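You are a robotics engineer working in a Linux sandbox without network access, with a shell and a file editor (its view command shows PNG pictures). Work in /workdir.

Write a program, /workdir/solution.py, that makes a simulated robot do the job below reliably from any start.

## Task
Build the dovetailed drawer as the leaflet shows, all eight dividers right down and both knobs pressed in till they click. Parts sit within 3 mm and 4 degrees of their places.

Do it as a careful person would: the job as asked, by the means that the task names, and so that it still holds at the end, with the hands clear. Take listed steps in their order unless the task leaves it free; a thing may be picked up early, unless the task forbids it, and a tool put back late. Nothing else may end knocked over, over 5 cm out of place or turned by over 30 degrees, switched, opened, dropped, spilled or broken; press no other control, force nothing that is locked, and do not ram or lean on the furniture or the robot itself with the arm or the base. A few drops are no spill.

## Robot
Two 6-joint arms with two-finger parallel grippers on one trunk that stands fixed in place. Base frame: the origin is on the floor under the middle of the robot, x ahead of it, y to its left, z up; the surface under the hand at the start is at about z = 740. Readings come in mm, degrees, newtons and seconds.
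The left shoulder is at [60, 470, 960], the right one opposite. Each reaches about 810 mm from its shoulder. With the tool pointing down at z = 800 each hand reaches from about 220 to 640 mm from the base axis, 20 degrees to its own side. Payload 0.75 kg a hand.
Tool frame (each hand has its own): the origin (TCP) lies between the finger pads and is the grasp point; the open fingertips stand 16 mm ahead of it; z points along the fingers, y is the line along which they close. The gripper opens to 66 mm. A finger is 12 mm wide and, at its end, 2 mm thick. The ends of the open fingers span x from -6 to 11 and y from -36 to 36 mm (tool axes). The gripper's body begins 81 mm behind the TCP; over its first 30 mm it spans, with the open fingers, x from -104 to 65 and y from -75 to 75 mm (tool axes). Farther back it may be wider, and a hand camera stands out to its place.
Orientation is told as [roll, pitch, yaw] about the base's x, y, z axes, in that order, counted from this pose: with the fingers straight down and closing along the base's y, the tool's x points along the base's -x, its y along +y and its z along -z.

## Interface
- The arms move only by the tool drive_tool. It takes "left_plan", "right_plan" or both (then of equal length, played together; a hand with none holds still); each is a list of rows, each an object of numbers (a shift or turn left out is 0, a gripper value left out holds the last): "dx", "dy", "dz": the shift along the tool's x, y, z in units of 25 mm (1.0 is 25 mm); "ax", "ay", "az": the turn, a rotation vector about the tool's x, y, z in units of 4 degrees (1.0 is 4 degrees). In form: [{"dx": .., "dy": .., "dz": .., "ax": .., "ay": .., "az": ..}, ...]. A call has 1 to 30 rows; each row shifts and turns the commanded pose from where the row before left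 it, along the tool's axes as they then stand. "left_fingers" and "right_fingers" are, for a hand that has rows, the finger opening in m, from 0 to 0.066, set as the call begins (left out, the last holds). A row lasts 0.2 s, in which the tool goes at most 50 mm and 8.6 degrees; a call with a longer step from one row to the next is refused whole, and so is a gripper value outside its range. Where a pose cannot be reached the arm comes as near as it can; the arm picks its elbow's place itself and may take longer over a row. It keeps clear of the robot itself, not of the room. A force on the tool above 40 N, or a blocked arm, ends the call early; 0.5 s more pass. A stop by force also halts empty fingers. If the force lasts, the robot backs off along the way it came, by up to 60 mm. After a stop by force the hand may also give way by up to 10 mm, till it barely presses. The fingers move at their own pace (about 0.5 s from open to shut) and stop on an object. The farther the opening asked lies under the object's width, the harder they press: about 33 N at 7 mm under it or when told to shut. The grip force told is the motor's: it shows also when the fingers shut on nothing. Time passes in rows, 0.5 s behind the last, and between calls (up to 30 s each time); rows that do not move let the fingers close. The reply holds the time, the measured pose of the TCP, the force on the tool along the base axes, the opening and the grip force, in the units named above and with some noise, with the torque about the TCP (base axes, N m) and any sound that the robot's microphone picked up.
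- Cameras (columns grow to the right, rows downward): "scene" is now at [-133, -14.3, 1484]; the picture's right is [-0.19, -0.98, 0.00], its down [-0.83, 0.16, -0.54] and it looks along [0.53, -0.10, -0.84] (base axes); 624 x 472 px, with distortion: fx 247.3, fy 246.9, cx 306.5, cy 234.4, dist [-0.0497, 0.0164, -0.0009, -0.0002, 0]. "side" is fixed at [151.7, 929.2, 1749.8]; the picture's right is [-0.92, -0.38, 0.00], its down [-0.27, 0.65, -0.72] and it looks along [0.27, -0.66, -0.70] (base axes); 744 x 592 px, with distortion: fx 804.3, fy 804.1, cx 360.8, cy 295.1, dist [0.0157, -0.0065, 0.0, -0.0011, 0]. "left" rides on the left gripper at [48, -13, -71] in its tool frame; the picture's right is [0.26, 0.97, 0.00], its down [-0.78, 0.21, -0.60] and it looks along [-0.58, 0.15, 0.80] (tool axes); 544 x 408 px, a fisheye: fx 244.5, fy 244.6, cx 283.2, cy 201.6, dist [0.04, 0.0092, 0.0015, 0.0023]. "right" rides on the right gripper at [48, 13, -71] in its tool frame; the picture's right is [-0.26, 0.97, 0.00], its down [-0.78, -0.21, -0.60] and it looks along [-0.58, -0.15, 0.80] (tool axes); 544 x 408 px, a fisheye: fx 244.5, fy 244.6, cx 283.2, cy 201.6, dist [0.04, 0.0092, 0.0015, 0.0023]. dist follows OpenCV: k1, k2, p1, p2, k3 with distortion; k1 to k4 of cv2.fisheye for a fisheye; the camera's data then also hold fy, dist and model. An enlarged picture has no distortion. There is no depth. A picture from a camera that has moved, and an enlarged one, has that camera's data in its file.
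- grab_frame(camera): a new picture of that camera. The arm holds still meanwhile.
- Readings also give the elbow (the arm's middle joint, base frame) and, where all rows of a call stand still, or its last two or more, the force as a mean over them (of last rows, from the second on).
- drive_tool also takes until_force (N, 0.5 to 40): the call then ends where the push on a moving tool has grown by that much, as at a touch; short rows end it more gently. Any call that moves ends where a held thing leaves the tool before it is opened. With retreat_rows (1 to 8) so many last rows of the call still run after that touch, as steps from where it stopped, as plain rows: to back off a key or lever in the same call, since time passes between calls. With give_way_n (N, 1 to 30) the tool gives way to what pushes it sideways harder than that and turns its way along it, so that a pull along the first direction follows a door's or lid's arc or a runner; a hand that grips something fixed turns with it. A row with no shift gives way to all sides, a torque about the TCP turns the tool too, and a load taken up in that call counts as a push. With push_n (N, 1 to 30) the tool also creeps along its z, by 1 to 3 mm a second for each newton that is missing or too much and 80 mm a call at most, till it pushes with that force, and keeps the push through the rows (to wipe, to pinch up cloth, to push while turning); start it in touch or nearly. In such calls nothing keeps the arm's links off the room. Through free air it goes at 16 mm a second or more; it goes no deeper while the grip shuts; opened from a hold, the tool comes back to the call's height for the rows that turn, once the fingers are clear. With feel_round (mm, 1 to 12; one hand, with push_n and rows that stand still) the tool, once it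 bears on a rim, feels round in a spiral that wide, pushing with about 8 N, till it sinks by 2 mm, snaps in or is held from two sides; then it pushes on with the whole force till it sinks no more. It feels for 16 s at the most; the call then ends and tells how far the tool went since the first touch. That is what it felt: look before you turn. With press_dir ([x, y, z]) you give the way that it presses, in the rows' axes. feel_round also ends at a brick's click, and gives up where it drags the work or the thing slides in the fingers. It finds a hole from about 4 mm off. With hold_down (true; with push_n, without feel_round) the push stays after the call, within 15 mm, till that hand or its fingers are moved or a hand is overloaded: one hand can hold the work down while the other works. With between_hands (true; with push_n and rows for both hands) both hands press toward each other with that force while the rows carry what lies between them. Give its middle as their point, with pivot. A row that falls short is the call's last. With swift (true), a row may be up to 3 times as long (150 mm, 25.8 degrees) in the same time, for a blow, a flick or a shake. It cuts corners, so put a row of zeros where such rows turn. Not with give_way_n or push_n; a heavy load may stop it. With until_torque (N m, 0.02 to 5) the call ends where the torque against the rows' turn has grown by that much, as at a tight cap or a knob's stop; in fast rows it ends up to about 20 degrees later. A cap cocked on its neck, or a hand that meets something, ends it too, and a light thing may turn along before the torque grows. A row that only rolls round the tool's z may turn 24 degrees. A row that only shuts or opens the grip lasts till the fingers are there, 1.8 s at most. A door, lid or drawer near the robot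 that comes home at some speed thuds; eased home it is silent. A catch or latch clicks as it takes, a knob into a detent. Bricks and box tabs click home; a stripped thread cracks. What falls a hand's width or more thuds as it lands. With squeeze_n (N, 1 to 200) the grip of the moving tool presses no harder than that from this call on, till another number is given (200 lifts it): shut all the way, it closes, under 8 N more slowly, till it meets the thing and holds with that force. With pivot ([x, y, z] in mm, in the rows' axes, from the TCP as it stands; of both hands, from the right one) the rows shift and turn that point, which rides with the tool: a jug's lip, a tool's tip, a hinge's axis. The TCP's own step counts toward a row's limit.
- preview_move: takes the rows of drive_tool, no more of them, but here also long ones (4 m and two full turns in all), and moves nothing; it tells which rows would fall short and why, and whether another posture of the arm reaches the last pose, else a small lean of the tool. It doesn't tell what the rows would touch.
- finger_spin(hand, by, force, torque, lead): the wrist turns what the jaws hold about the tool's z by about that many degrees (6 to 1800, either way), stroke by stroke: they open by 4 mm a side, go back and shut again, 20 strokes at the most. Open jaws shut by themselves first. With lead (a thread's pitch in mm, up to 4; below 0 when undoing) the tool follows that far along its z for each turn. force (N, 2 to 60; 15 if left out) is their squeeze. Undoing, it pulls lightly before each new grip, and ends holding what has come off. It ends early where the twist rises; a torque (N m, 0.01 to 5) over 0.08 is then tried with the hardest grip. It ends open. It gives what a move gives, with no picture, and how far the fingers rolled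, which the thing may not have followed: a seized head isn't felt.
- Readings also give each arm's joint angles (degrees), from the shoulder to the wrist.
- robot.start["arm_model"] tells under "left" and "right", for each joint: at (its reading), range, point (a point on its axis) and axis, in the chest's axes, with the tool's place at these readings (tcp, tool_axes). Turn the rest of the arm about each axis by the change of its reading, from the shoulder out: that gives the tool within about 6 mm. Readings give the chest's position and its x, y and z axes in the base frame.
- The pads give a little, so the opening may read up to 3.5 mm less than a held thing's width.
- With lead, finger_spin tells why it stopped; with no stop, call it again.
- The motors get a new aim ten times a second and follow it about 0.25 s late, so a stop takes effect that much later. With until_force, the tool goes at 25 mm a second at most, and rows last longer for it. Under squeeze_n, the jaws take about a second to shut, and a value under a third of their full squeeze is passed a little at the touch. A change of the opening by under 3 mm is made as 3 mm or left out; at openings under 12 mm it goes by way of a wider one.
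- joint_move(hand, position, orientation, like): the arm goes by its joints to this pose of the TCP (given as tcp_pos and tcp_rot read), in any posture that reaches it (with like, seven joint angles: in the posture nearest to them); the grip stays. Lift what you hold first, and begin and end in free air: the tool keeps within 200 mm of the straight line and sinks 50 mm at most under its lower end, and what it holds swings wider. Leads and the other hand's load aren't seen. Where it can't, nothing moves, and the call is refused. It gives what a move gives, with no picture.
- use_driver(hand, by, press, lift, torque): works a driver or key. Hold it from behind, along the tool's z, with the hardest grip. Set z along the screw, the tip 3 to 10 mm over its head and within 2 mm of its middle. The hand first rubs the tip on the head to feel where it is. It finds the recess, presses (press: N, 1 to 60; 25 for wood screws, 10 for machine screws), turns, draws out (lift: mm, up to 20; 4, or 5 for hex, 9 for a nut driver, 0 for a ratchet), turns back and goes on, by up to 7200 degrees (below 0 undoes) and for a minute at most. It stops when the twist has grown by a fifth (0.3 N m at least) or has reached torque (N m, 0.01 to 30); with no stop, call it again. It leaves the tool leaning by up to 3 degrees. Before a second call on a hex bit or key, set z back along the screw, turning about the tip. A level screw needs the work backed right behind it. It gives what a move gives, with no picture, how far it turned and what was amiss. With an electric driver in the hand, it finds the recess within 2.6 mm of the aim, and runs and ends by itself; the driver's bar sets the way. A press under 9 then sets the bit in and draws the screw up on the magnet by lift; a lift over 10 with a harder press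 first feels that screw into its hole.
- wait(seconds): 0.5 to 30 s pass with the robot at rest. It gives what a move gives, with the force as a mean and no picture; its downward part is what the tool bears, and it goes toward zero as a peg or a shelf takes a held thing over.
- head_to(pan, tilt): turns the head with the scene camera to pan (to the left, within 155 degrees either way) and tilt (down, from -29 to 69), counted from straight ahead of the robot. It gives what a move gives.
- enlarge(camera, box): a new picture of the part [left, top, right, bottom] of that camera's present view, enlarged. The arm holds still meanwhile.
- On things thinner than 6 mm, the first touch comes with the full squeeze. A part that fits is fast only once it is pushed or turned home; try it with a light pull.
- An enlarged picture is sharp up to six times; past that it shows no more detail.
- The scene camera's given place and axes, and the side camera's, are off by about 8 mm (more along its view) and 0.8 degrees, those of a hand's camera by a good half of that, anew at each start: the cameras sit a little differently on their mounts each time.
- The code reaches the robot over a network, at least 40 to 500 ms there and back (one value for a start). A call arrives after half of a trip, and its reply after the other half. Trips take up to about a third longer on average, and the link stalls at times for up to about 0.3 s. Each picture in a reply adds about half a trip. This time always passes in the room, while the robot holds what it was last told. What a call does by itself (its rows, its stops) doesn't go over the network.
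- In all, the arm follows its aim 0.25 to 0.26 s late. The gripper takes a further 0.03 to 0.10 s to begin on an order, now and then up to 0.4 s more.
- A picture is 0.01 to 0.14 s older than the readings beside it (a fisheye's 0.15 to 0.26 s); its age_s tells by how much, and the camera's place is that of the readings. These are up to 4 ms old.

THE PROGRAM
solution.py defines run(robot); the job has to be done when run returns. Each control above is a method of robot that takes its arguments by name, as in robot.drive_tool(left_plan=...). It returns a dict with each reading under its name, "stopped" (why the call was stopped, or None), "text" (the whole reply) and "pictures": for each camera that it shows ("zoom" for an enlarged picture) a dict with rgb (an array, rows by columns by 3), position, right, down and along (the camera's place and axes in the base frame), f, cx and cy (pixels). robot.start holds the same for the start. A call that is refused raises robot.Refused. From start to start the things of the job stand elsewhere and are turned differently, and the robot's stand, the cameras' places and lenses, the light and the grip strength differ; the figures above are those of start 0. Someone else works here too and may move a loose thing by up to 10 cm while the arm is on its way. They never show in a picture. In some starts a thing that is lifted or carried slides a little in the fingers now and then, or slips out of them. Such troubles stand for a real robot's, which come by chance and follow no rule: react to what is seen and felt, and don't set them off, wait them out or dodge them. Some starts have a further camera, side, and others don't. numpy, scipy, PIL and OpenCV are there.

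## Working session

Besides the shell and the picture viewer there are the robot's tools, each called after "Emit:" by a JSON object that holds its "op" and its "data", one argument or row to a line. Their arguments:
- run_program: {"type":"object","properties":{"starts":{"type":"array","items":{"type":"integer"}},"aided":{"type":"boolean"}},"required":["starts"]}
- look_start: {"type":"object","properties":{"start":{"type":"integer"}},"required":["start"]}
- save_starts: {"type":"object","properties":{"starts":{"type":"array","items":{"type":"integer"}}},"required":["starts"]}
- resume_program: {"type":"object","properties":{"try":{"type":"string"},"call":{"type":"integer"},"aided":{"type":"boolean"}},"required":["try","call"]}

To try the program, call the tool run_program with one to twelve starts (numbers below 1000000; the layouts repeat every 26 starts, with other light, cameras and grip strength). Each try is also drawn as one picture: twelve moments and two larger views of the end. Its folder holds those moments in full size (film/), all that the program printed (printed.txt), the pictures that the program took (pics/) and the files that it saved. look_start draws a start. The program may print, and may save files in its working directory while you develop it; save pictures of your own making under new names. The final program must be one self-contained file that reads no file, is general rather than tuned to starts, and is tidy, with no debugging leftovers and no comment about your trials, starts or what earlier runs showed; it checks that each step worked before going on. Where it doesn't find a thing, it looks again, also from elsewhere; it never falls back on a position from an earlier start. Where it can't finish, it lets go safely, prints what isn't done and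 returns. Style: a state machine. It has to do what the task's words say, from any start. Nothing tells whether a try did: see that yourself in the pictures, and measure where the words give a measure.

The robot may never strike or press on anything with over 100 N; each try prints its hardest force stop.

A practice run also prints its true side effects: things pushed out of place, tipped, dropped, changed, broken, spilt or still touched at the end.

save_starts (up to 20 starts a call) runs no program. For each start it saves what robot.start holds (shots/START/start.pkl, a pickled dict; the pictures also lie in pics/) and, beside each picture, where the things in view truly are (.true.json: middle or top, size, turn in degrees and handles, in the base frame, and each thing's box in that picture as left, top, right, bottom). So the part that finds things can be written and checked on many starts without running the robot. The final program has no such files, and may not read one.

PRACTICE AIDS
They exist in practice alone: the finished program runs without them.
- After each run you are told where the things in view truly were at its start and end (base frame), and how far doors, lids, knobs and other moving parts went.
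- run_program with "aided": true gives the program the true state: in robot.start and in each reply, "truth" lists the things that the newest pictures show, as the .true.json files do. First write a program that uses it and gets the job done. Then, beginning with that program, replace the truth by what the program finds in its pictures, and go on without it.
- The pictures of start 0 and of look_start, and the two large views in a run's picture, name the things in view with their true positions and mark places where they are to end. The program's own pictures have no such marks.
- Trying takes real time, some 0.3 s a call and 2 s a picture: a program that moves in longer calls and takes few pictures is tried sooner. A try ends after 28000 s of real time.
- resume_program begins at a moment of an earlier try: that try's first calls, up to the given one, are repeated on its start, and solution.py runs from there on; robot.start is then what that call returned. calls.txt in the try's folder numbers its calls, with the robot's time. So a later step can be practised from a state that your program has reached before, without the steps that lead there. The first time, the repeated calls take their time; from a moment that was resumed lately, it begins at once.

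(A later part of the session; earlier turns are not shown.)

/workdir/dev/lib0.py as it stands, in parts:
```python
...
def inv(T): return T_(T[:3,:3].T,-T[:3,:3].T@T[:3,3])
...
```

View /workdir/pics/m.png

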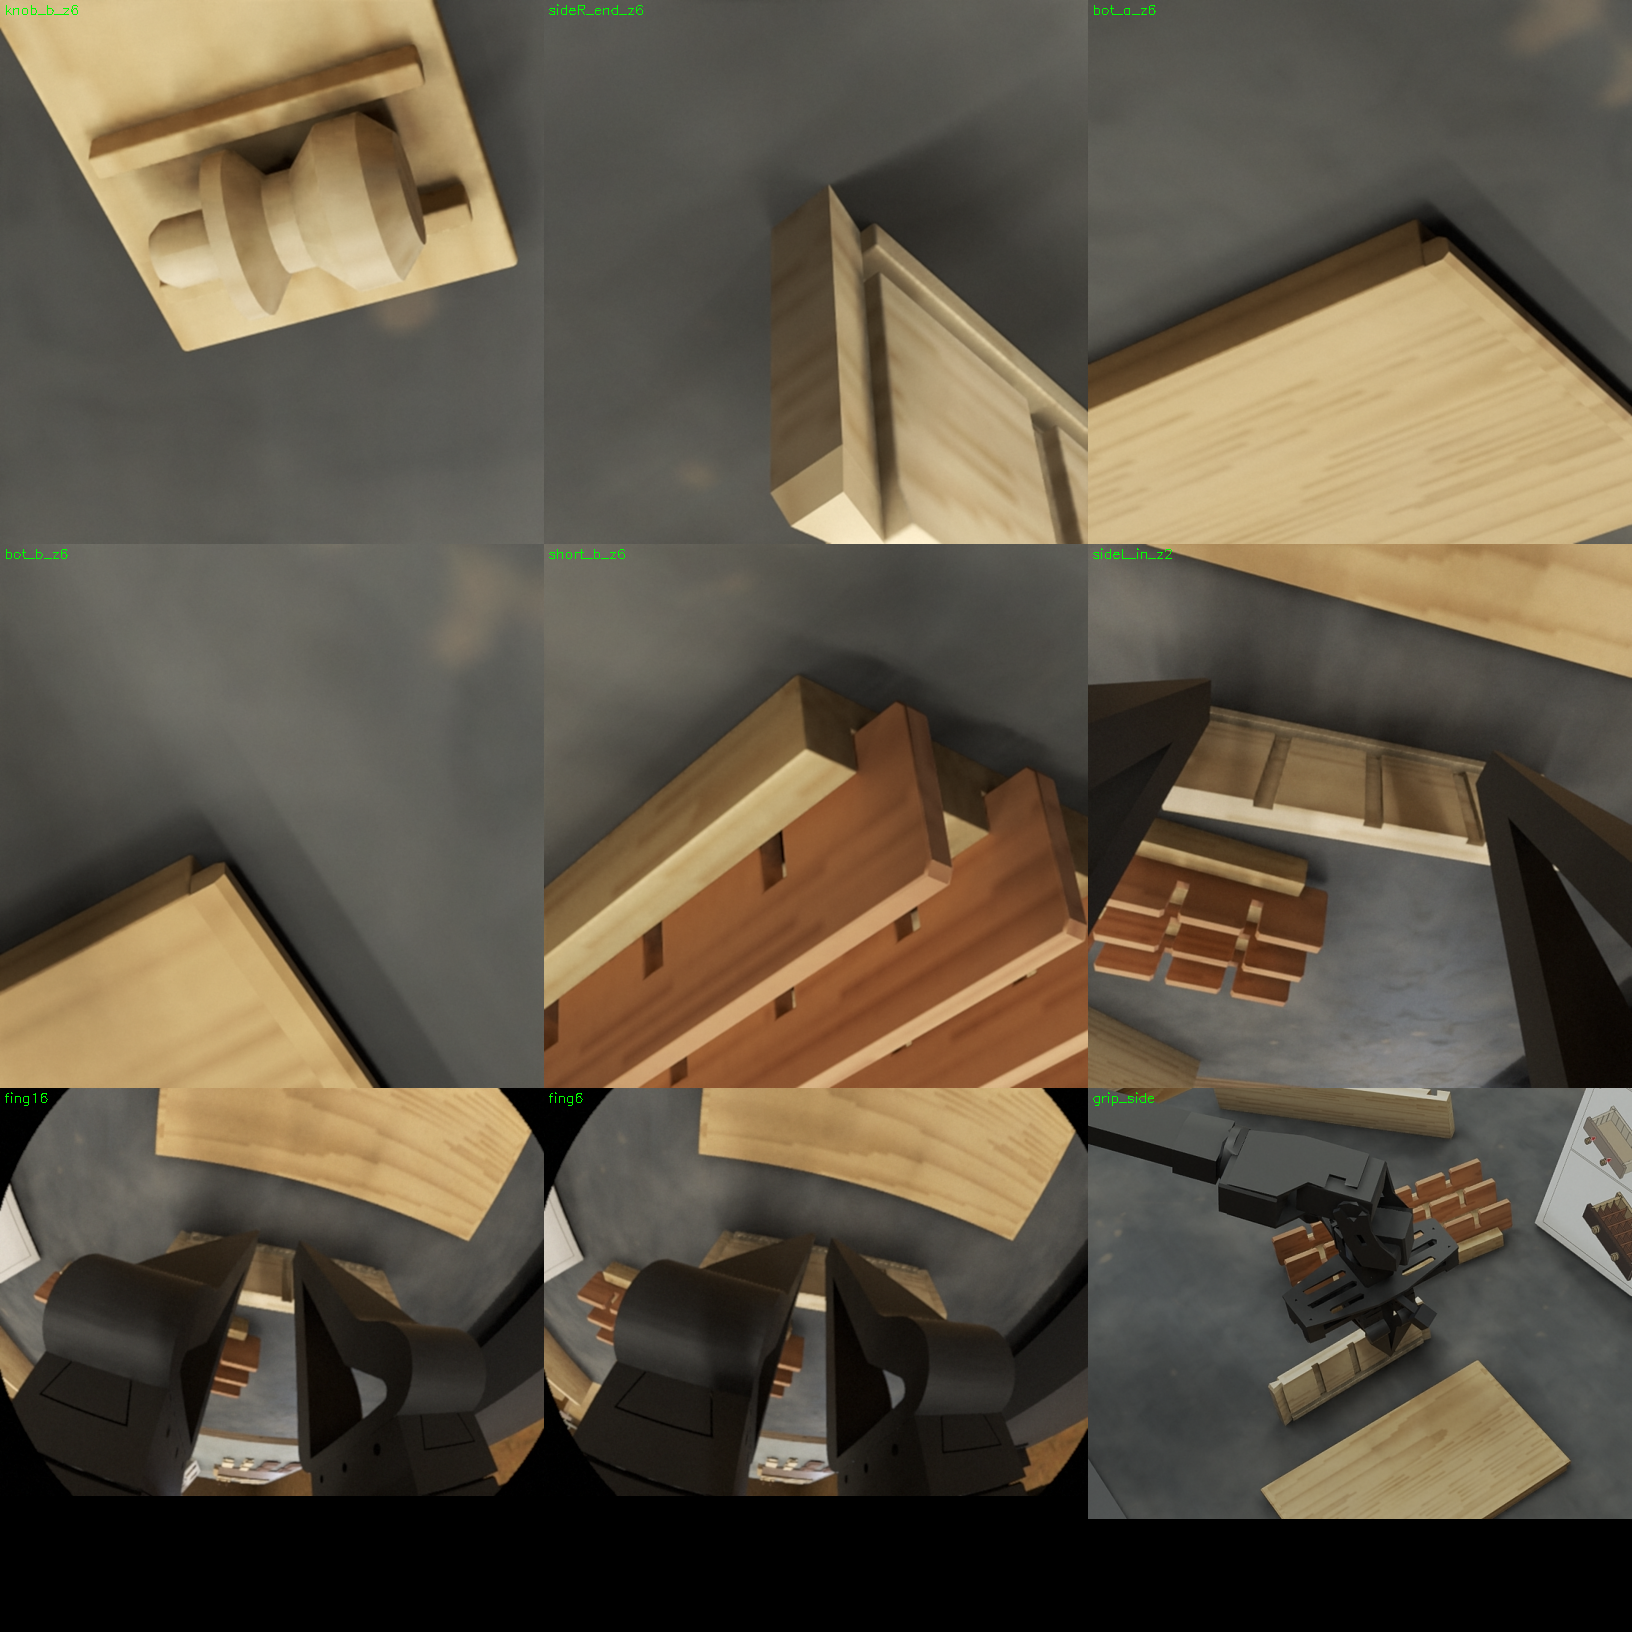

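```bash
cd /workdir && cat > dev/a_head.py <<'EOF'
"""Builds the dovetailed drawer of the leaflet with two arms.

Every part is a known solid. Its place is found by fitting the solid's edges to the pictures of the
head camera and the hand cameras; a held part is brought over its seat by looking at both together.
Lengths are in mm and angles in radians, unless a name says otherwise. Poses are 4 x 4 matrices.
"""
import cv2
import numpy as np
from scipy.spatial import ConvexHull
from scipy.spatial.transform import Rotation

DEG = np.pi / 180
EX, EY, EZ = np.eye(3)
TABLE = 740.0


# ---------------------------------------------------------------- poses

def turn(vector):
    """Rotation matrix of a rotation vector."""
    return cv2.Rodrigues(np.asarray(vector, float))[0]


def turn_of(matrix):
    """Rotation vector of a rotation matrix (or of a pose)."""
    return Rotation.from_matrix(matrix[:3, :3]).as_rotvec()


def pose(place=(0, 0, 0), axes=np.eye(3)):
    out = np.eye(4)
    out[:3, :3], out[:3, 3] = axes, place
    return out


def flat(x, y, z, yaw=0.0):
    return pose((x, y, z), turn(EZ * yaw))


def about(point, vector):
    """The motion that turns by a rotation vector about a point."""
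    axes = turn(vector)
    return pose(point - axes @ point, axes)


def inverse(T):
    return pose(-T[:3, :3].T @ T[:3, 3], T[:3, :3].T)


def carry(T, points):
    return np.asarray(points, float) @ T[:3, :3].T + T[:3, 3]


def yaw_of(T):
    return np.arctan2(T[1, 0], T[0, 0])


def wrap(angle, period=2 * np.pi):
    return (angle + period / 2) % period - period / 2


def unit(v):
    return v / (np.linalg.norm(v, axis=-1, keepdims=True) + 1e-12)


def between(A, B, share):
    """The pose that lies this share of the way from A to B."""
    return pose(A[:3, 3] + share * (B[:3, 3] - A[:3, 3]),
                turn(share * turn_of(B[:3, :3] @ A[:3, :3].T)) @ A[:3, :3])


def apart(A, B):
    """Distance and angle between two poses."""
    return np.linalg.norm(A[:3, 3] - B[:3, 3]), np.linalg.norm(turn_of(A[:3, :3] @ B[:3, :3].T))
EOF
cat > dev/b_shapes.py <<'EOF'


# ---------------------------------------------------------------- solids

class Solid:
    """A union of convex pieces, with points spread along its outer edges."""

    STEP = 1.5

    def __init__(self, pieces, rings=(), edges=True):
        self.corners = [np.array(p, float) for p in pieces]
        hulls = [ConvexHull(c) for c in self.corners]
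        planes = [h.equations[np.unique(h.equations.round(4), axis=0, return_index=True)[1]] for h in hulls]
        self.planes = np.vstack(planes)
        self.first = np.cumsum([0] + [len(p) for p in planes[:-1]])
        cloud = np.vstack(self.corners)
        self.low, self.high = cloud.min(0), cloud.max(0)
        if edges:
            rows = [self.true_edges(np.concatenate([self.edge_points(h) for h in hulls]))]
            rows += [self.ring_points(*ring) for ring in rings]
            self.point, self.along, self.normal1, self.normal2, self.into1, self.into2 = \
                np.concatenate(rows).transpose(1, 0, 2)
            self.rank = (np.arange(len(self.point)) * 0.618034) % 1

    def edge_points(self, hull):
        rows = []
        for i, simplex in enumerate(hull.simplices):
            for k, j in enumerate(hull.neighbors[i]):
                n1, n2 = hull.equations[i, :3], hull.equations[j, :3]
                if j < i or n1 @ n2 > 0.9999:
                    continue
                a, b = hull.points[np.delete(simplex, k)]
                count = max(1, round(np.linalg.norm(b - a) / self.STEP))
                into1, into2 = -unit(n2 - n1 * (n1 @ n2)), -unit(n1 - n2 * (n1 @ n2))
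                rows += [(a + (b - a) * (s + 0.5) / count, unit(b - a), n1, n2, into1, into2) for s in range(count)]
        return np.array(rows)

    def true_edges(self, rows):
        """Drops the points where another piece covers an edge or carries one of its faces on."""
        point, _, n1, n2, into1, into2 = rows.transpose(1, 0, 2)
        probes = [point - 0.3 * into1 - 0.02 * n1, point - 0.3 * into2 - 0.02 * n2, point + 0.2 * unit(n1 + n2)]
        return rows[np.all([self.depth(p) > 0 for p in probes], axis=0)]

    @staticmethod
    def ring_points(centre, normal, radius):
        """The rim of a round hole in a face."""
        angle = np.arange(24)[:, None] * np.pi / 12
        out = np.cos(angle) * EZ + np.sin(angle) * np.cross(normal, EZ)
        face = np.tile(normal, (24, 1))
        return np.stack([centre + radius * out, np.cross(face, out), face, face, out, -out], axis=1)

    def depth(self, points):
        """About the distance of points from the solid; below 0 inside."""
        height = points @ self.planes[:, :3].T + self.planes[:, 3]
        return np.maximum.reduceat(height, self.first, axis=1).min(1)

    def first_hit(self, eye, points, grow=0.0):
        """Where the rays from the eye through the points enter the solid (1 is at the point)."""
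        out = np.full(len(points), np.inf)
        rays = points - eye
        with np.errstate(divide="ignore", invalid="ignore"):
            a, b = (self.low - grow - 0.1 - eye) / rays, (self.high + grow + 0.1 - eye) / rays
            near = np.maximum(np.minimum(a, b).max(1), 0) < np.maximum(a, b).min(1)
            if near.any():
                slope = rays[near] @ self.planes[:, :3].T + 1e-12
                cut = (grow - self.planes[:, 3] - self.planes[:, :3] @ eye) / slope
                enter = np.maximum.reduceat(np.where(slope < 0, cut, -np.inf), self.first, axis=1)
                leave = np.minimum.reduceat(np.where(slope > 0, cut, np.inf), self.first, axis=1)
                out[near] = np.where((enter < leave) & (enter > 0), enter, np.inf).min(1)
        return out


def box(xs, ys, zs):
    return [(x, y, z) for x in xs for y in ys for z in zs]


def spans(start, end, centres, width):
    """What is left of start..end between cuts of this width."""
    marks = [start] + [c + s * width / 2 for c in centres for s in (-1, 1)] + [end]
    return list(zip(marks[::2], marks[1::2]))


def mirrored(pieces):
    return pieces + [[(-x, y, z) for x, y, z in piece] for piece in pieces]


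D = dict(side_at=121.0, shoulder=75.0, tail=84.0, neck=3.5, tip=6.0, taper=1.5, taper_h=4.0, groove_w=7.0, groove_d=3.0,
         long_pitch=37.5, short_pitch=38.33, hg_lo=4.5, hg_hi=11.5, hg_d=5.3, sock_d=9.4, sock_neck=3.9, sock_base=6.4,
         hole_x=55.0, hole_z=28.0, hole_r=4.5, body=115.0, tongue_lo=5.0, tongue_ch=1.0, notch_w=7.0, notch_z=19.0, ch=1.5,
         long_l=117.5, short_l=78.0, k_peg=10.0, k_pr=4.0, k_pch=1.5, k_fl=2.0, k_flr=11.8, k_n0=7.5, k_n1=11.0, k_nr=6.0,
         k_h0=18.0, k_h1=23.0, k_hr=11.8, k_end=27.0, k_er=8.0, tray_x=25.0, tray_y=55.0, tray_h=8.0, rail_y=11.5, rail_w=3.0, rail_h=4.0, rail_x=21.0,
         b_l=120.0, b_w=75.0, b_h=11.0, side_t=6.0, board_l=140.0, back_t=8.0, face_t=9.0, height=56.0, div_t=3.0, div_h=38.0)


def bottom_solid():
    d = D
    w = (-d['b_w'], d['b_w'])
    tongue = box([d['body']], w, (d['tongue_lo'], d['b_h'])) + box([d['b_l']], w, (d['tongue_lo'] + d['tongue_ch'], d['b_h'] - d['tongue_ch']))
    return Solid([box((-d['body'], d['body']), w, (0, d['b_h']))] + mirrored([tongue]))


def side_solid():
    """Its grooves face +y."""
    d = D
    s, t, h = d['shoulder'], d['side_t'], d['height']
    pieces = [box((-s, s), (-t, t), (0, d['hg_lo'])), box((-s, s), (-t, t - d['hg_d']), (0, h)),
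              box((-s, s), (-t, t - d['groove_d']), (d['hg_hi'], h))]
    pieces += [box(x, (-t, t), (d['hg_hi'], h)) for x in spans(-s, s, np.arange(-1, 2) * d['long_pitch'], d['groove_w'])]
    z = (0, h - d['taper_h'])
    n, p, k = d['neck'], d['tip'], d['taper']
    tail = box([s], (-n, n), z) + box([d['tail']], (-p, p), z) + box([s], (k - n, n - k), [h]) + box([d['tail'] - k], (k - p, p - k), [h])
    return Solid(pieces + mirrored([tail]))


def board_solid(t, rings=()):
    """The back or the face; its sockets face +y."""
    d = D
    l, z, at, floor = d['board_l'], (0, d['height']), d['side_at'], t - d['sock_d']
    inner = box([at - d['sock_neck']], [t], z) + box([at - d['sock_base']], [floor], z) + box([100], (floor, t), z)
    outer = box([at + d['sock_neck']], [t], z) + box([at + d['sock_base']], [floor], z) + box([l], (floor, t), z)
    pieces = [box((-l, l), (-t, floor), z), box((-100, 100), (-t, t - d['groove_d']), z)]
    pieces += [box(x, (-t, t), z) for x in spans(-100, 100, np.arange(-2, 3) * d['short_pitch'], d['groove_w'])]
    return Solid(pieces + mirrored([inner, outer]), rings)


def divider_solid(half, notches, notched_on_top):
    d = D
    t, h, c = (-d['div_t'], d['div_t']), d['div_h'], d['ch']
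    pieces = [box((-half, half), t, (c, d['notch_z'])) + box((c - half, half - c), t, [0])]
    pieces += [box((a, b), t, (d['notch_z'], h - c)) + box((a + c, b - c), t, [h]) for a, b in spans(-half, half, notches, d['notch_w'])]
    return Solid(pieces if notched_on_top else [[(x, y, h - z) for x, y, z in p] for p in pieces])


def holder_solid(half, width, count):
    pieces = [box((-half, half), (-width / 2, width / 2), (0, 8))]
    return Solid(pieces + [box((-half, half), y, (0, 18)) for y in spans(-width / 2, width / 2, (np.arange(count) - (count - 1) / 2) * 35, 7)])


def knob_solid():
    """Along x, the peg ahead; the origin is where the peg leaves the flange."""
    d = D
    parts = [[(d['k_peg'], d['k_pr'] - d['k_pch']), (d['k_peg'] - d['k_pch'], d['k_pr']), (0, d['k_pr'])],
             [(0, d['k_flr']), (-d['k_fl'], d['k_flr']), (-d['k_n0'], d['k_nr'])], [(-d['k_n0'], d['k_nr']), (-d['k_n1'], d['k_nr'])],
             [(-d['k_n1'], d['k_nr']), (-d['k_h0'], d['k_hr']), (-d['k_h1'], d['k_hr']), (-d['k_end'], d['k_er'])]]
    angles = np.arange(24) * np.pi / 12
    return Solid([[(x, r * np.cos(a), r * np.sin(a)) for x, r in part for a in angles] for part in parts])


def tray_solid():
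    d = D
    rails = [box((-d['rail_x'], d['rail_x']), (y - d['rail_w'] / 2, y + d['rail_w'] / 2), (d['tray_h'], d['tray_h'] + d['rail_h']))
             for y in (-30 - d['rail_y'], -30 + d['rail_y'], 30 - d['rail_y'], 30 + d['rail_y'])]
    return Solid([box((-d['tray_x'], d['tray_x']), (-d['tray_y'], d['tray_y']), (0, d['tray_h']))] + rails)


MAKE = dict(bottom=bottom_solid, side=side_solid, back=lambda: board_solid(D['back_t']),
            face=lambda: board_solid(D['face_t'], [(np.array([s * D['hole_x'], -D['face_t'], D['hole_z']]), -EY, D['hole_r']) for s in (-1, 1)]),
            long=lambda: divider_solid(D['long_l'], np.arange(-2, 3) * D['short_pitch'], True),
            short=lambda: divider_solid(D['short_l'], np.arange(-1, 2) * D['long_pitch'], False),
            narrow=lambda: holder_solid(100, 102, 3), wide=lambda: holder_solid(65, 172, 5), knob=knob_solid, tray=tray_solid)
SOLIDS = {k: f() for k, f in MAKE.items()}


class Body:
    """A solid at a place."""

    def __init__(self, kind, T, solid=None):
        self.kind, self.T, self.solid = kind, T, solid or SOLIDS[kind]
EOF
cat > dev/c_vision.py <<'EOF'


# ---------------------------------------------------------------- pictures

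class Camera:
    """The place of a camera; pictures taken from one place share it."""

    def __init__(self, T):
        self.T = T


def camera_pose(picture):
    axes = np.array([picture["right"], picture["down"], picture["along"]]).T
    return pose(picture["position"], Rotation.from_matrix(axes).as_matrix())


class View:
    """One picture with its lens. Screens are bodies that may hide things, but are not looked for."""

    def __init__(self, picture, camera, screens=()):
        self.camera, self.screens = camera, list(screens)
        self.rgb = cv2.GaussianBlur(picture["rgb"].astype(np.float32), (0, 0), 0.6)
        self.height, self.width = self.rgb.shape[:2]
        self.focal = np.array([picture["f"], picture.get("fy", picture["f"])])
        self.centre = np.array([picture["cx"], picture["cy"]]) + PIXEL_SHIFT
        self.model, self.dist = picture.get("model"), picture.get("dist")
        self.edge_maps = {}

    def pixels(self, points):
        """Columns and rows of base-frame points; far outside the picture for what the lens can't see."""
        x, y, z = carry(inverse(self.camera.T), points).T
        k = self.dist
        if self.model == "fisheye":
            radius = np.hypot(x, y) + 1e-9
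            angle = np.arctan2(radius, z)
            seen = angle < 66 * DEG
            scale = angle * np.polyval([k[3], k[2], k[1], k[0], 1], angle ** 2) / radius
            x, y = x * scale, y * scale
        else:
            seen = np.hypot(x, y) < 2.5 * z
            x, y = x / np.where(seen, z, 1e3), y / np.where(seen, z, 1e3)
            if self.model == "radial":
                r2 = x * x + y * y
                gain = np.polyval([k[4], k[1], k[0], 1], r2)
                x, y = (x * gain + 2 * k[2] * x * y + k[3] * (r2 + 2 * x * x),
                        y * gain + k[2] * (r2 + 2 * y * y) + 2 * k[3] * x * y)
        return np.where(seen[:, None], np.c_[x, y] * self.focal + self.centre, -1e4)

    def slopes(self, points):
        """How the pixels move with the points: n x 2 x 3."""
        here = self.pixels(points)
        return np.stack([self.pixels(points + 0.01 * e) - here for e in np.eye(3)], axis=2).clip(-1, 1) * 100

    def inside(self, uv, margin=0):
        return ((uv >= margin) & (uv < np.array([self.width, self.height]) - 1 - margin)).all(-1)

    def colours(self, uv):
        """The picture at pixels given as rows x columns x 2."""
        uv = uv.astype(np.float32)
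        return cv2.remap(self.rgb, uv[..., 0], uv[..., 1], cv2.INTER_LINEAR, borderMode=cv2.BORDER_REPLICATE)

    def hits(self, bodies, points, grow=0.0):
        eye = self.camera.T[:3, 3]
        out = np.full(len(points), np.inf)
        for body in bodies:
            back = inverse(body.T)
            out = np.minimum(out, body.solid.first_hit(carry(back, eye), carry(back, points), grow))
        return out


PIXEL_SHIFT = -0.5


def woodness(rgb):
    """Higher on every wood, pale or dark, than on the grey table and the robot."""
    rgb = rgb + 15
    return np.log(rgb[..., 0] / rgb[..., 2]) + 0.3 * np.log(rgb.sum(-1))


class Edges:
    """The points of a body's edges that a view should show, and the edges that it shows near them."""

    OUTLINE, LIT, OTHER = range(3)

    def __init__(self, view, body, others, spacing):
        self.view, self.body = view, body
        solid, axes, eye = body.solid, body.T[:3, :3], view.camera.T[:3, 3]
        sight = unit(carry(inverse(body.T), eye) - solid.point)
        facing1, facing2 = (sight * solid.normal1).sum(1), (sight * solid.normal2).sum(1)
        bend = (solid.normal1 * solid.normal2).sum(1)
        outline = np.minimum(facing1, facing2) < 0
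        keep = (np.maximum(facing1, facing2) > 0) & (outline | (bend < 0.85) | (bend > 0.9999))
        points = carry(body.T, solid.point)
        uv = view.pixels(points)
        step = view.pixels(points + solid.along @ axes.T * 0.01) - uv
        length = np.linalg.norm(step, axis=1) * 100 * solid.STEP
        index = np.flatnonzero(keep & view.inside(uv, 4) & (solid.rank * spacing < length) & (length < 100))
        bodies = [body] + [b for b in others if b is not body]
        reach = np.linalg.norm(points[index] - eye, axis=1)
        index = index[(view.hits(bodies, points[index], -0.1) > 1 - 0.5 / reach)
                      & (view.hits(view.screens, points[index]) > 1)]

        # The normal points away from the face that is seen (of an outline) or lit (of a crease).
        up1, up2 = solid.normal1[index] @ axes[2], solid.normal2[index] @ axes[2]
        outline = outline[index]
        first = np.where(outline, facing1[index] > facing2[index], up1 >= up2)
        into = np.where(first[:, None], solid.into1[index], solid.into2[index]) @ axes.T
        points, slopes = points[index], view.slopes(points[index])
        normal = unit(step[index][:, ::-1] * (1, -1))
        normal *= -np.sign(np.einsum("ni,nij,nj->n", normal, slopes, into) + 1e-9)[:, None]
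        across = np.einsum("ni,nij->nj", normal, slopes)
        beyond = points + across * 3 / ((across ** 2).sum(1, keepdims=True) + 1e-9)
        clear = np.isinf(view.hits(bodies, beyond))
        lit = ~outline & ((np.abs(up1 - up2) > 0.5) | (bend[index] > 0.9999))
        self.sort = np.where(outline & clear, self.OUTLINE, np.where(lit, self.LIT, self.OTHER))
        self.local, self.normal, self.origin = solid.point[index], normal, uv[index]
        self.scale = np.linalg.norm(across, axis=1)

    def __len__(self):
        return len(self.local)

    def points(self):
        return carry(self.body.T, self.local)

    def search(self, radius):
        """Finds the four clearest edges across each point, within so many pixels."""
        steps = np.arange(-radius - 2, radius + 3)
        line = self.origin[:, None] + steps[:, None] * self.normal[:, None]
        tangent = self.normal[:, None, ::-1] * (1, -1)
        rgb = sum(self.view.colours(line + k * tangent) for k in (-1.5, 0, 1.5)) / 3
        change = rgb[:, :-2] - rgb[:, 2:]
        size = np.linalg.norm(change, axis=2)
        level = np.linalg.norm(rgb[:, 1:-1], axis=2) + 60
        wood, light = woodness(rgb), rgb.sum(2)
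        agree = np.select([self.sort[:, None] == self.OUTLINE, self.sort[:, None] == self.LIT],
                          [wood[:, :-4] > wood[:, 4:], light[:, :-4] > light[:, 4:]], True)
        before, here, after = size[:, :-2], size[:, 1:-1], size[:, 2:]
        contrast = here / level[:, 1:-1]
        strength = contrast ** 2 / (contrast ** 2 + 0.08 ** 2) * np.where(agree, 1, 0.1)
        strength *= (here >= before) & (here > after) & self.view.inside(line[:, 2:-2], 1)
        offset = steps[2:-2] + 0.5 * (before - after) / (before - 2 * here + after - 1e-6)
        best = np.argsort(-strength, axis=1)[:, :4]
        self.strength = np.take_along_axis(strength, best, 1)
        self.offset = np.where(self.strength > 0, np.take_along_axis(offset, best, 1), 1e3)

    def misses(self):
        """Pixels from each point to each of the edges found across it."""
        return self.offset - ((self.view.pixels(self.points()) - self.origin) * self.normal).sum(1)[:, None]

    def support(self, tolerance=1.0):
        """From 0 to 1 for each point: how well the picture bears it out."""
        width = np.maximum(tolerance, 0.25 * self.scale)[:, None]
        return (self.strength * np.exp(-0.5 * (self.misses() / width) ** 2)).max(1)


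class Fit:
    """Moves bodies and cameras, within given freedoms, till the bodies' edges lie on the pictures' edges."""

    def __init__(self, views, bodies, others=()):
        self.views, self.bodies = list(views), list(bodies)
        self.everything = self.bodies + [b for b in others if b not in self.bodies]
        self.groups, self.home, self.edges = [], {}, []
        self.sigma, self.value = np.zeros(0), np.zeros(0)

    def free(self, members, frame, shift=(0, 0, 0), turn_deg=(0, 0, 0)):
        """Lets the members move together along and about the frame's axes, by about so much."""
        sigma = np.r_[np.ones(3) * shift, np.ones(3) * turn_deg * DEG]
        used = np.flatnonzero(sigma)
        self.groups.append((list(members), frame.copy(), used, len(self.sigma) + np.arange(len(used))))
        self.sigma, self.value = np.r_[self.sigma, sigma[used]], np.r_[self.value, np.zeros(len(used))]
        for member in members:
            self.home.setdefault(member, member.T)
        return self

    def slide(self, members, shift, yaw_deg):
        """Lets the members move together on the table."""
        frame = flat(*members[0].T[:3, 3], yaw_of(members[0].T))
        return self.free(members, frame, np.r_[np.ones(2) * shift, 0], (0, 0, yaw_deg))

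    def apply(self, value):
        """Groups that were named first carry those named later."""
        self.value, self.frames = value, []
        moved = {member: np.eye(4) for member in self.home}
        for members, frame, used, columns in self.groups:
            twist = np.zeros(6)
            twist[used] = value[columns]
            motion = frame @ pose(twist[:3], turn(twist[3:])) @ inverse(frame)
            self.frames.append(moved[members[0]] @ frame @ pose(twist[:3]))
            for member in members:
                moved[member] = moved[member] @ motion
        for member, motion in moved.items():
            member.T = motion @ self.home[member]

    def motion(self, points, body, camera=None):
        """How points of the body move against the camera with each freedom: n x 3 x freedoms."""
        out = np.zeros((len(points), 3, len(self.sigma)))
        for (members, _, used, columns), frame in zip(self.groups, self.frames):
            sign = (body in members) - (camera in members)
            if sign:
                for k, column in zip(used, columns):
                    axis = frame[:3, k % 3]
                    out[:, :, column] = sign * (axis if k < 3 else np.cross(axis, points - frame[:3, 3]))
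        return out

    def gather(self, spacing):
        self.apply(self.value)
        found = [Edges(view, body, self.everything, spacing) for view in self.views for body in self.bodies]
        self.edges = [e for e in found if len(e)]
        return bool(self.edges)

    def pixel_motion(self, edges):
        points = edges.points()
        return edges.view.slopes(points) @ self.motion(points, edges.body, edges.view.camera)

    def refine(self, widths=(6, 3, 1.5, 0.8)):
        """Pulls each point to the edges near it, with a reach (in pixels) that narrows step by step."""
        self.covariance = np.diag(self.sigma ** 2)
        for stage, width in enumerate(widths):
            if stage in (0, len(widths) - 2):
                if not self.gather(5):
                    return self
                for edges in self.edges:
                    edges.search(int(2.5 * width + 3))
            rows = [np.einsum("ni,nij->nj", e.normal, self.pixel_motion(e)) * self.sigma for e in self.edges]
            for _ in range(5):
                normal, pull = np.eye(len(self.sigma)), -self.value / self.sigma
                for edges, J in zip(self.edges, rows):
                    reach = np.maximum(width, 0.2 * edges.scale)
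                    miss = edges.misses()
                    odds = edges.strength * np.exp(-0.5 * (miss / reach[:, None]) ** 2)
                    odds /= odds.sum(1, keepdims=True) + 0.15
                    trust = np.where(edges.sort == Edges.OTHER, 0.15, 0.3) / reach ** 2
                    normal += (J.T * (trust * odds.sum(1))) @ J
                    pull += J.T @ (trust * (odds * miss).sum(1))
                self.apply(self.value + np.linalg.solve(normal, pull) * self.sigma)
            self.covariance = np.linalg.inv(normal) * np.outer(self.sigma, self.sigma)
        return self

    def support(self, body=None, view=None):
        """The share of the expected edge points that the pictures bear out, and their number."""
        parts = [e.support() for e in self.edges if body in (None, e.body) and view in (None, e.view)]
        scores = np.concatenate(parts) if parts else np.zeros(0)
        return scores.sum() / max(len(scores), 1), len(scores)
EOF
cat > dev/off.py <<'EOF'
import pickle,json,glob,time,sys,os
for _f in sorted(glob.glob('/workdir/dev/[a-y]_*.py')): exec(compile(open(_f).read(),_f,'exec'))
np.set_printoptions(precision=2,suppress=True,linewidth=200,floatmode='fixed',sign=' ')
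def load(path):
    p=pickle.load(open(path+'.pkl','rb')) if os.path.exists(path+'.pkl') else json.load(open(path+'.json'))
    p['rgb']=cv2.imread(path+'.png')[:,:,::-1].copy(); return p
def start(n): return pickle.load(open(f'/workdir/shots/{n%26}/start.pkl','rb'))
def truth_things(n):
    th={}
    for f in glob.glob(f'/workdir/shots/{n%26}/pics/*.true.json'):
        for t in json.load(open(f))['things']: th[(t['name'],tuple(t['centre']))]=t
    return list(th.values())
def truth_bodies(n):
    out=[];L=[];S=[];K=[]
    for t in truth_things(n):
        x,y,_=t['centre'];a=t['yaw']*DEG;nm=t['name']
        if 'bottom' in nm: out.append(Body('bottom',flat(x,y,740,a)))
        elif 'side' in nm: out.append(Body('side',flat(x,y,740,a-np.pi/2)))
        elif 'back' in nm: out.append(Body('back',flat(x,y,740,a)))
        elif 'face' in nm: out.append(Body('face',flat(x,y,740,a)))
        elif 'long' in nm: L.append((x,y,a))
        elif 'short' in nm: S.append((x,y,a))
        elif 'knob' in nm: K.append((x,y,a))
    for G,h,k,n_ in((L,'narrow','long',3),(S,'wide','short',5)):
        G=np.array(G); c=G.mean(0); d=G[np.argmax(G[:,1])]-G[np.argmin(G[:,1])]; a=np.arctan2(-d[0],d[1])
        H=flat(c[0],c[1],740,a); out.append(Body(h,H))
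        out+=[Body(k,H@pose((0,(i-(n_-1)/2)*35,8))) for i in range(n_)]
    c=np.mean(K,0); H=flat(c[0],c[1],740,c[2]+np.pi/2); out.append(Body('tray',H))
    out+=[Body('knob',H@pose((8.5,s*30,19.7))) for s in(-1,1)]
    return out
def draw(view,fit=None,bodies=None,scale=1,crop=None):
    im=np.clip(view.rgb,0,255).astype(np.uint8)[:,:,::-1].copy()
    if scale!=1: im=cv2.resize(im,None,fx=scale,fy=scale,interpolation=cv2.INTER_CUBIC)
    if fit is not None: es=[e for e in fit.edges if e.view is view]
    else:
        es=[e for e in(Edges(view,b,bodies,4) for b in bodies) if len(e)]
        for e in es: e.search(4)
    for e in es:
        uv=(view.pixels(e.points())+.5)*scale-.5
        for (u,v),s in zip(uv,e.support()):
            cv2.circle(im,(int(u*16),int(v*16)),14,(0,255,0) if s>.5 else (255,255,0) if s>.2 else (0,0,255),-1,cv2.LINE_AA,4)
    return im
def montage(ims,cols,w=None,out='/workdir/pics/m.png'):
    if w: ims=[cv2.resize(i,None,fx=w/i.shape[1],fy=w/i.shape[1],interpolation=cv2.INTER_AREA) for i in ims]
    w=max(i.shape[1] for i in ims); rows=[]
    for k in range(0,len(ims),cols):
        r=ims[k:k+cols]; h=max(i.shape[0] for i in r)
        r=[cv2.copyMakeBorder(i,0,h-i.shape[0],0,w-i.shape[1],0) for i in r]+[np.zeros((h,w,3),np.uint8)]*(cols-len(r)); rows.append(np.hstack(r))
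    cv2.imwrite(out,np.vstack(rows))
EOF
cat > /tmp/t1.py <<'EOF'
exec(open('/workdir/dev/off.py').read())
print({k:len(s.point) for k,s in SOLIDS.items()})
B=truth_bodies(0); ims=[]
cam=Camera(camera_pose(start(0)['pictures']['side']))
V=[View(load('runs/005_start0/side'),cam)]
t=time.time()
f=Fit(V,B).free([cam],cam.T,10,1).refine((12,8,5,3,1.5,.8)); print(time.time()-t,f.value,f.support())
ims.append(draw(V[0],f))
V=[View(load('runs/005_start0/'+n),cam) for n in('s_sideR','s_sideL','s_knobs','s_long','s_face')]
f=Fit(V,B).free([cam],cam.T,2,.1)
for b in B: f.slide([b],1,1)
f.refine((12,8,5,3,1.5,.8)); print(time.time()-t,f.support())
for b in B: print(b.kind,f.support(b))
ims+=[draw(v,f) for v in V[:3]]
montage(ims,2)
EOF
python3 /tmp/t1.py
```

```text
{'bottom': 1660, 'side': 1692, 'back': 2040, 'face': 2096, 'long': 1076, 'short': 732, 'narrow': 2128, 'wide': 2244, 'knob': 936, 'tray': 732}
0.2292630672454834 [-1.22  0.05 -5.14 -0.01 -0.01 -0.00] (np.float64(0.6564392114307901), 1759)
1.352144718170166 (np.float64(0.6691894287071797), 11021)
bottom (np.float64(0.7170126410614656), 492)
side (np.float64(0.7390535795410926), 1257)
side (np.float64(0.7311725653518818), 1421)
back (np.float64(0.8125725888242863), 522)
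face (np.float64(0.7202141110652414), 863)
narrow (np.float64(0.6856937878391707), 876)
long (np.float64(0.5934032300066795), 890)
long (np.float64(0.528027893527215), 826)
long (np.float64(0.4692105422827568), 585)
wide (np.float64(0.7239621935242742), 581)
short (np.float64(0.8217528399910281), 211)
short (np.float64(0.7954201441065458), 239)
short (np.float64(0.7995507744821401), 274)
short (np.float64(0.7846738633982957), 366)
short (np.float64(0.78818493887898), 545)
tray (np.float64(0.4398548324309657), 667)
knob (np.float64(0.37732049232462433), 185)
knob (np.float64(0.3896076916030214), 221)
```

View /workdir/pics/m.png

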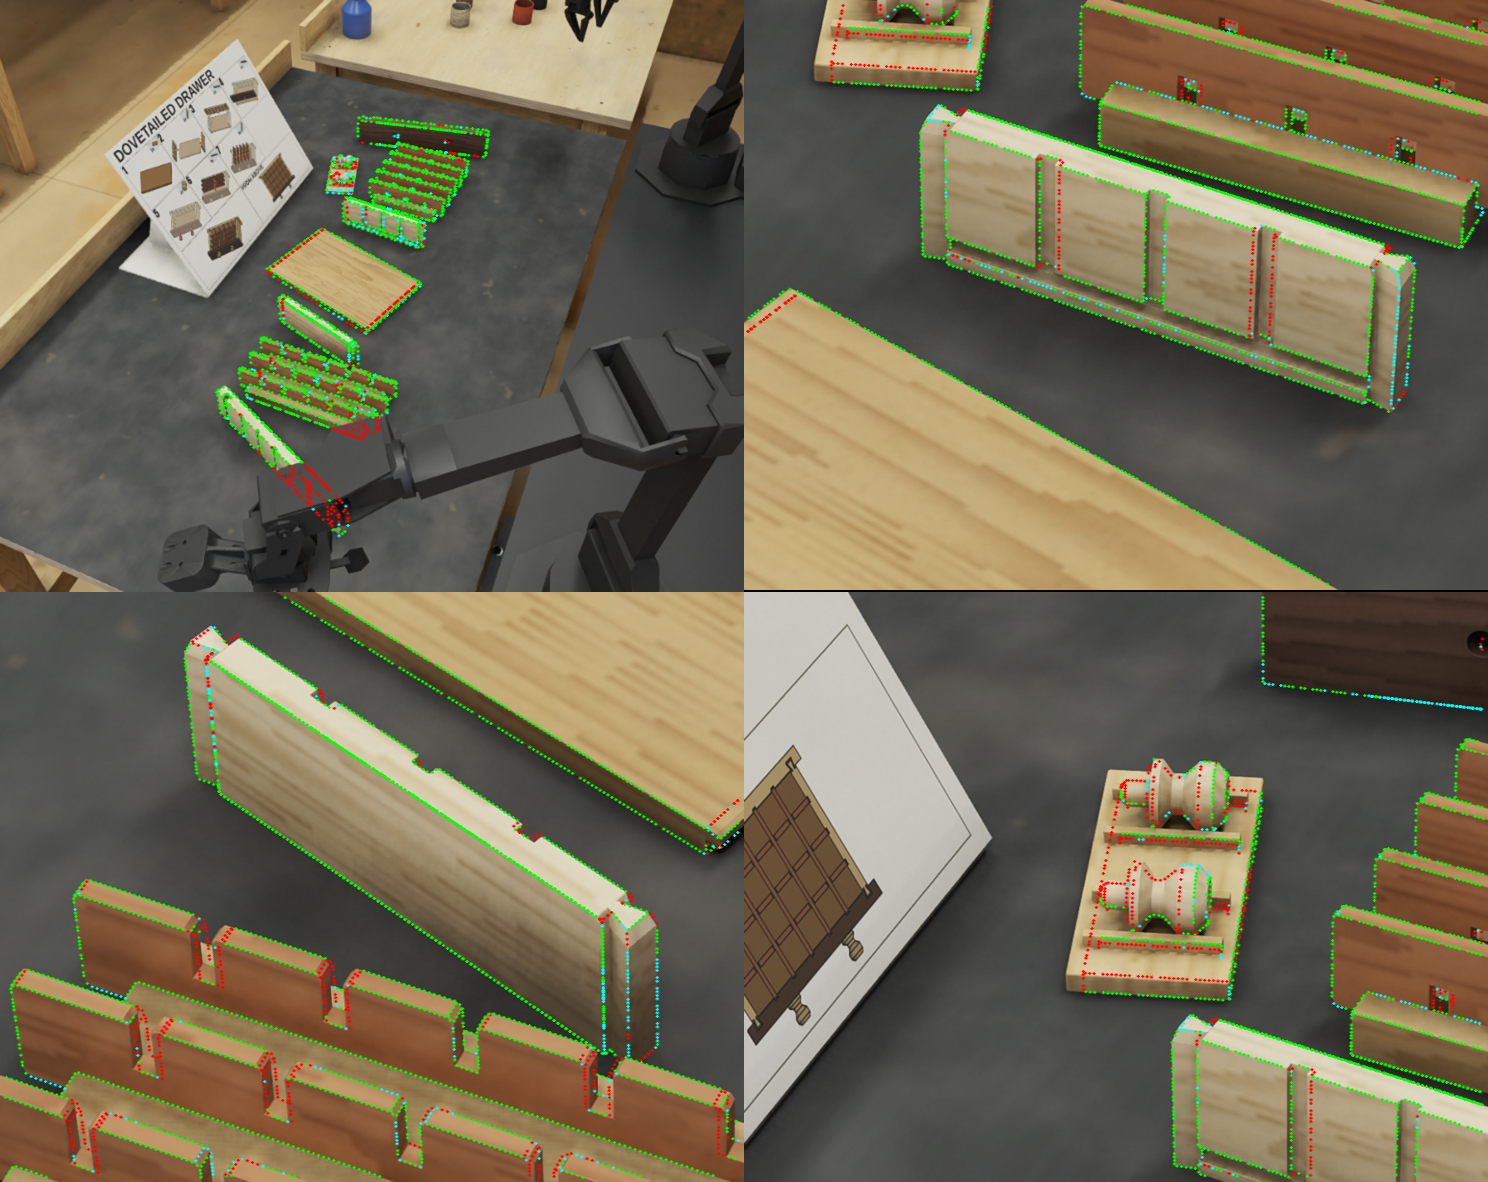

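```bash
cd /workdir && python3 - <<'EOF'
s=open('dev/c_vision.py').read()
s=s.replace('''        self.edge_maps = {}
''','''        self.chamfer = None
''')
s=s.replace('''    def hits(self, bodies''','''    def edge_distances(self):
        """Pixels to the nearest edge, by its sort (outline, lit crease) and by the way that it faces."""
        if self.chamfer is None:
            smooth = cv2.GaussianBlur(self.rgb, (0, 0), 0.7)
            maps = []
            for feature, least in ((woodness(smooth), 0.03), (np.log(smooth.sum(2) + 60), 0.025)):
                gx, gy = (cv2.Sobel(feature, cv2.CV_32F, i, 1 - i) * 125 for i in (1, 0))
                found = cv2.Canny(gx.astype(np.int16), gy.astype(np.int16), least * 700, least * 1000, L2gradient=True) > 0
                facing = np.arctan2(-gy[found], -gx[found])
                for k in range(FACINGS):
                    blank = np.ones(found.shape, np.uint8)
                    blank[found] = np.abs(wrap(facing - k * 2 * np.pi / FACINGS)) > 22 * DEG
                    distance = cv2.distanceTransform(blank, cv2.DIST_L2, 3)
                    distance[[0, -1]] = distance[:, [0, -1]] = 255
                    maps.append(np.minimum(distance, 255).astype(np.uint8))
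            self.chamfer = np.array(maps)
        return self.chamfer

    def hits(self, bodies''')
s=s.replace('PIXEL_SHIFT = -0.5\n','PIXEL_SHIFT = -0.5\nFACINGS = 16\n')
s=s.replace('''    def refine(self, widths''','''    def seek(self, count=3000, tolerances=(10, 6, 4, 2.5)):
        """A coarse search over the whole of the freedoms, by a swarm of guesses."""
        if not self.gather(9):
            return self
        tables, stiffness = [], 0
        stride = 1 + sum(len(e) for e in self.edges) // 700
        for edges in self.edges:
            use = np.flatnonzero(edges.sort != Edges.OTHER)[::stride]
            layer = np.round(np.arctan2(edges.normal[use, 1], edges.normal[use, 0]) / (2 * np.pi) * FACINGS)
            J = (self.pixel_motion(edges)[use] * self.sigma).astype(np.float32)
            tables.append((edges.view, layer.astype(int) % FACINGS + FACINGS * edges.sort[use], edges.origin[use], J))
            across = np.einsum("ni,nij->nj", edges.normal[use], J)
            stiffness = stiffness + across.T @ across
        total = max(1, sum(len(table[1]) for table in tables))
        dice, start = np.random.default_rng(0), self.value / self.sigma
        swarm = dice.normal(size=(count, len(start))) * dice.uniform(0.3, 1.5, (count, 1))
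        swarm[0] = start
        for tolerance in tolerances:
            score = -0.003 * (swarm ** 2).sum(1) * total
            step = (swarm - start).astype(np.float32).T
            for view, layer, origin, J in tables:
                u = (origin[:, :1] + 0.5 + J[:, 0] @ step).clip(0, view.width - 1).astype(int)
                v = (origin[:, 1:] + 0.5 + J[:, 1] @ step).clip(0, view.height - 1).astype(int)
                worth = np.maximum(0, 1 - np.arange(256, dtype=np.float32) / tolerance)
                score += worth[view.edge_distances()[layer[:, None], v, u]].sum(0)
            best = swarm[np.argsort(-score)[:40]]
            spread = np.linalg.inv(2 * np.eye(len(start)) + stiffness / total / (0.4 * tolerance) ** 2)
            noise = dice.normal(size=(count // 3, len(start))) @ np.linalg.cholesky(spread).T
            swarm = np.vstack([best, best[np.arange(len(noise)) % len(best)] + noise * dice.uniform(0.2, 1, (len(noise), 1))])
        self.apply(swarm[0] * self.sigma)
        return self

    def refine(self, widths''')
open('dev/c_vision.py','w').write(s)
EOF
cat > /tmp/t2.py <<'EOF'
exec(open('/workdir/dev/off.py').read())
out={}
ims=[]
for run,n in(('006_start0',0),('010_start4',4)):
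    B=truth_bodies(n)
    for f in sorted(glob.glob(f'runs/{run}/*.pkl')):
        nm=f[:-4]; p=load(nm)
        if p.get('model')!='fisheye' or 'fing' in nm: continue
        cam=Camera(camera_pose(p)); T0=cam.T.copy(); v=View(p,cam); t=time.time()
        F=Fit([v],B).free([cam],pose(p['tcp'][:3,3]),6,3).seek(); t1=time.time()-t; F.refine((4,2.5,1.5,.8))
        Dm=cam.T@inverse(T0)
        print(nm.split('/')[-1].ljust(12),'%.2f %.2f'%(t1,time.time()-t),'tcp shift',carry(Dm,p['tcp'][:3,3])-p['tcp'][:3,3],'rot',turn_of(Dm)/DEG,'%.2f %d'%F.support())
        out[nm]=cam.T; ims.append(draw(v,F))
pickle.dump(out,open('/tmp/cams.pkl','wb'))
montage(ims[:6],3)
EOF
python3 /tmp/t2.py
```

```text
back_all     0.16 0.33 tcp shift [ 4.51  2.68  4.04] rot [ 0.81  0.36  2.61] 0.48 1275
back_end     0.16 0.29 tcp shift [ 4.10  2.83  5.53] rot [ 0.25 -0.80  2.24] 0.36 1097
back_top     0.14 0.26 tcp shift [-0.27  3.40  6.42] rot [ 2.56 -1.13  1.95] 0.40 1358
face_end     0.15 0.28 tcp shift [ 1.91  1.67 -4.09] rot [-6.02 -0.96  1.14] 0.38 1146
face_front   0.16 0.27 tcp shift [ 4.81 -0.56 -2.18] rot [-5.43 -2.01 -1.28] 0.66 992
face_in      0.14 0.30 tcp shift [-4.57  3.36 -2.44] rot [-5.70  0.64 -0.73] 0.62 1250
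long_all     0.14 0.31 tcp shift [ 3.68  3.96  3.87] rot [ 1.03 -0.16  2.25] 0.58 1697
short_all    0.15 0.31 tcp shift [-3.57  4.07 -2.68] rot [-5.36 -0.63  0.76] 0.67 1630
side_end     0.15 0.29 tcp shift [-0.91  2.71  3.79] rot [ 2.59 -1.09  2.59] 0.45 1841
bot_a        0.14 0.28 tcp shift [ -2.93 -12.13   7.40] rot [ 2.10  1.81 -6.83] 0.45 1115
bot_b        0.14 0.27 tcp shift [-11.26  -5.80   7.79] rot [ 1.90  2.72 -5.58] 0.59 1073
knob_a       0.13 0.26 tcp shift [-7.34 -2.18  7.64] rot [ 4.62  1.15 -5.27] 0.55 1383
knob_b       0.14 0.30 tcp shift [-3.76 -8.61  8.26] rot [ 5.19  0.01 -3.97] 0.41 1845
short_a      0.14 0.29 tcp shift [-0.37 -8.53  8.03] rot [ 4.29 -1.68 -5.93] 0.51 1329
short_b      0.14 0.29 tcp shift [-2.63 -6.50  8.66] rot [ 3.57 -1.31 -6.49] 0.39 1030
sideL_in     0.13 0.25 tcp shift [ 0.37  6.67  0.24] rot [ 4.07 -0.15 -0.67] 0.43 1382
sideR_end    0.14 0.27 tcp shift [-6.99  1.38  5.90] rot [ 2.24  3.05 -5.88] 0.54 1137
sideR_in2    0.13 0.26 tcp shift [-4.04  3.18  2.62] rot [ 3.19  3.54 -4.25] 0.55 1121
```

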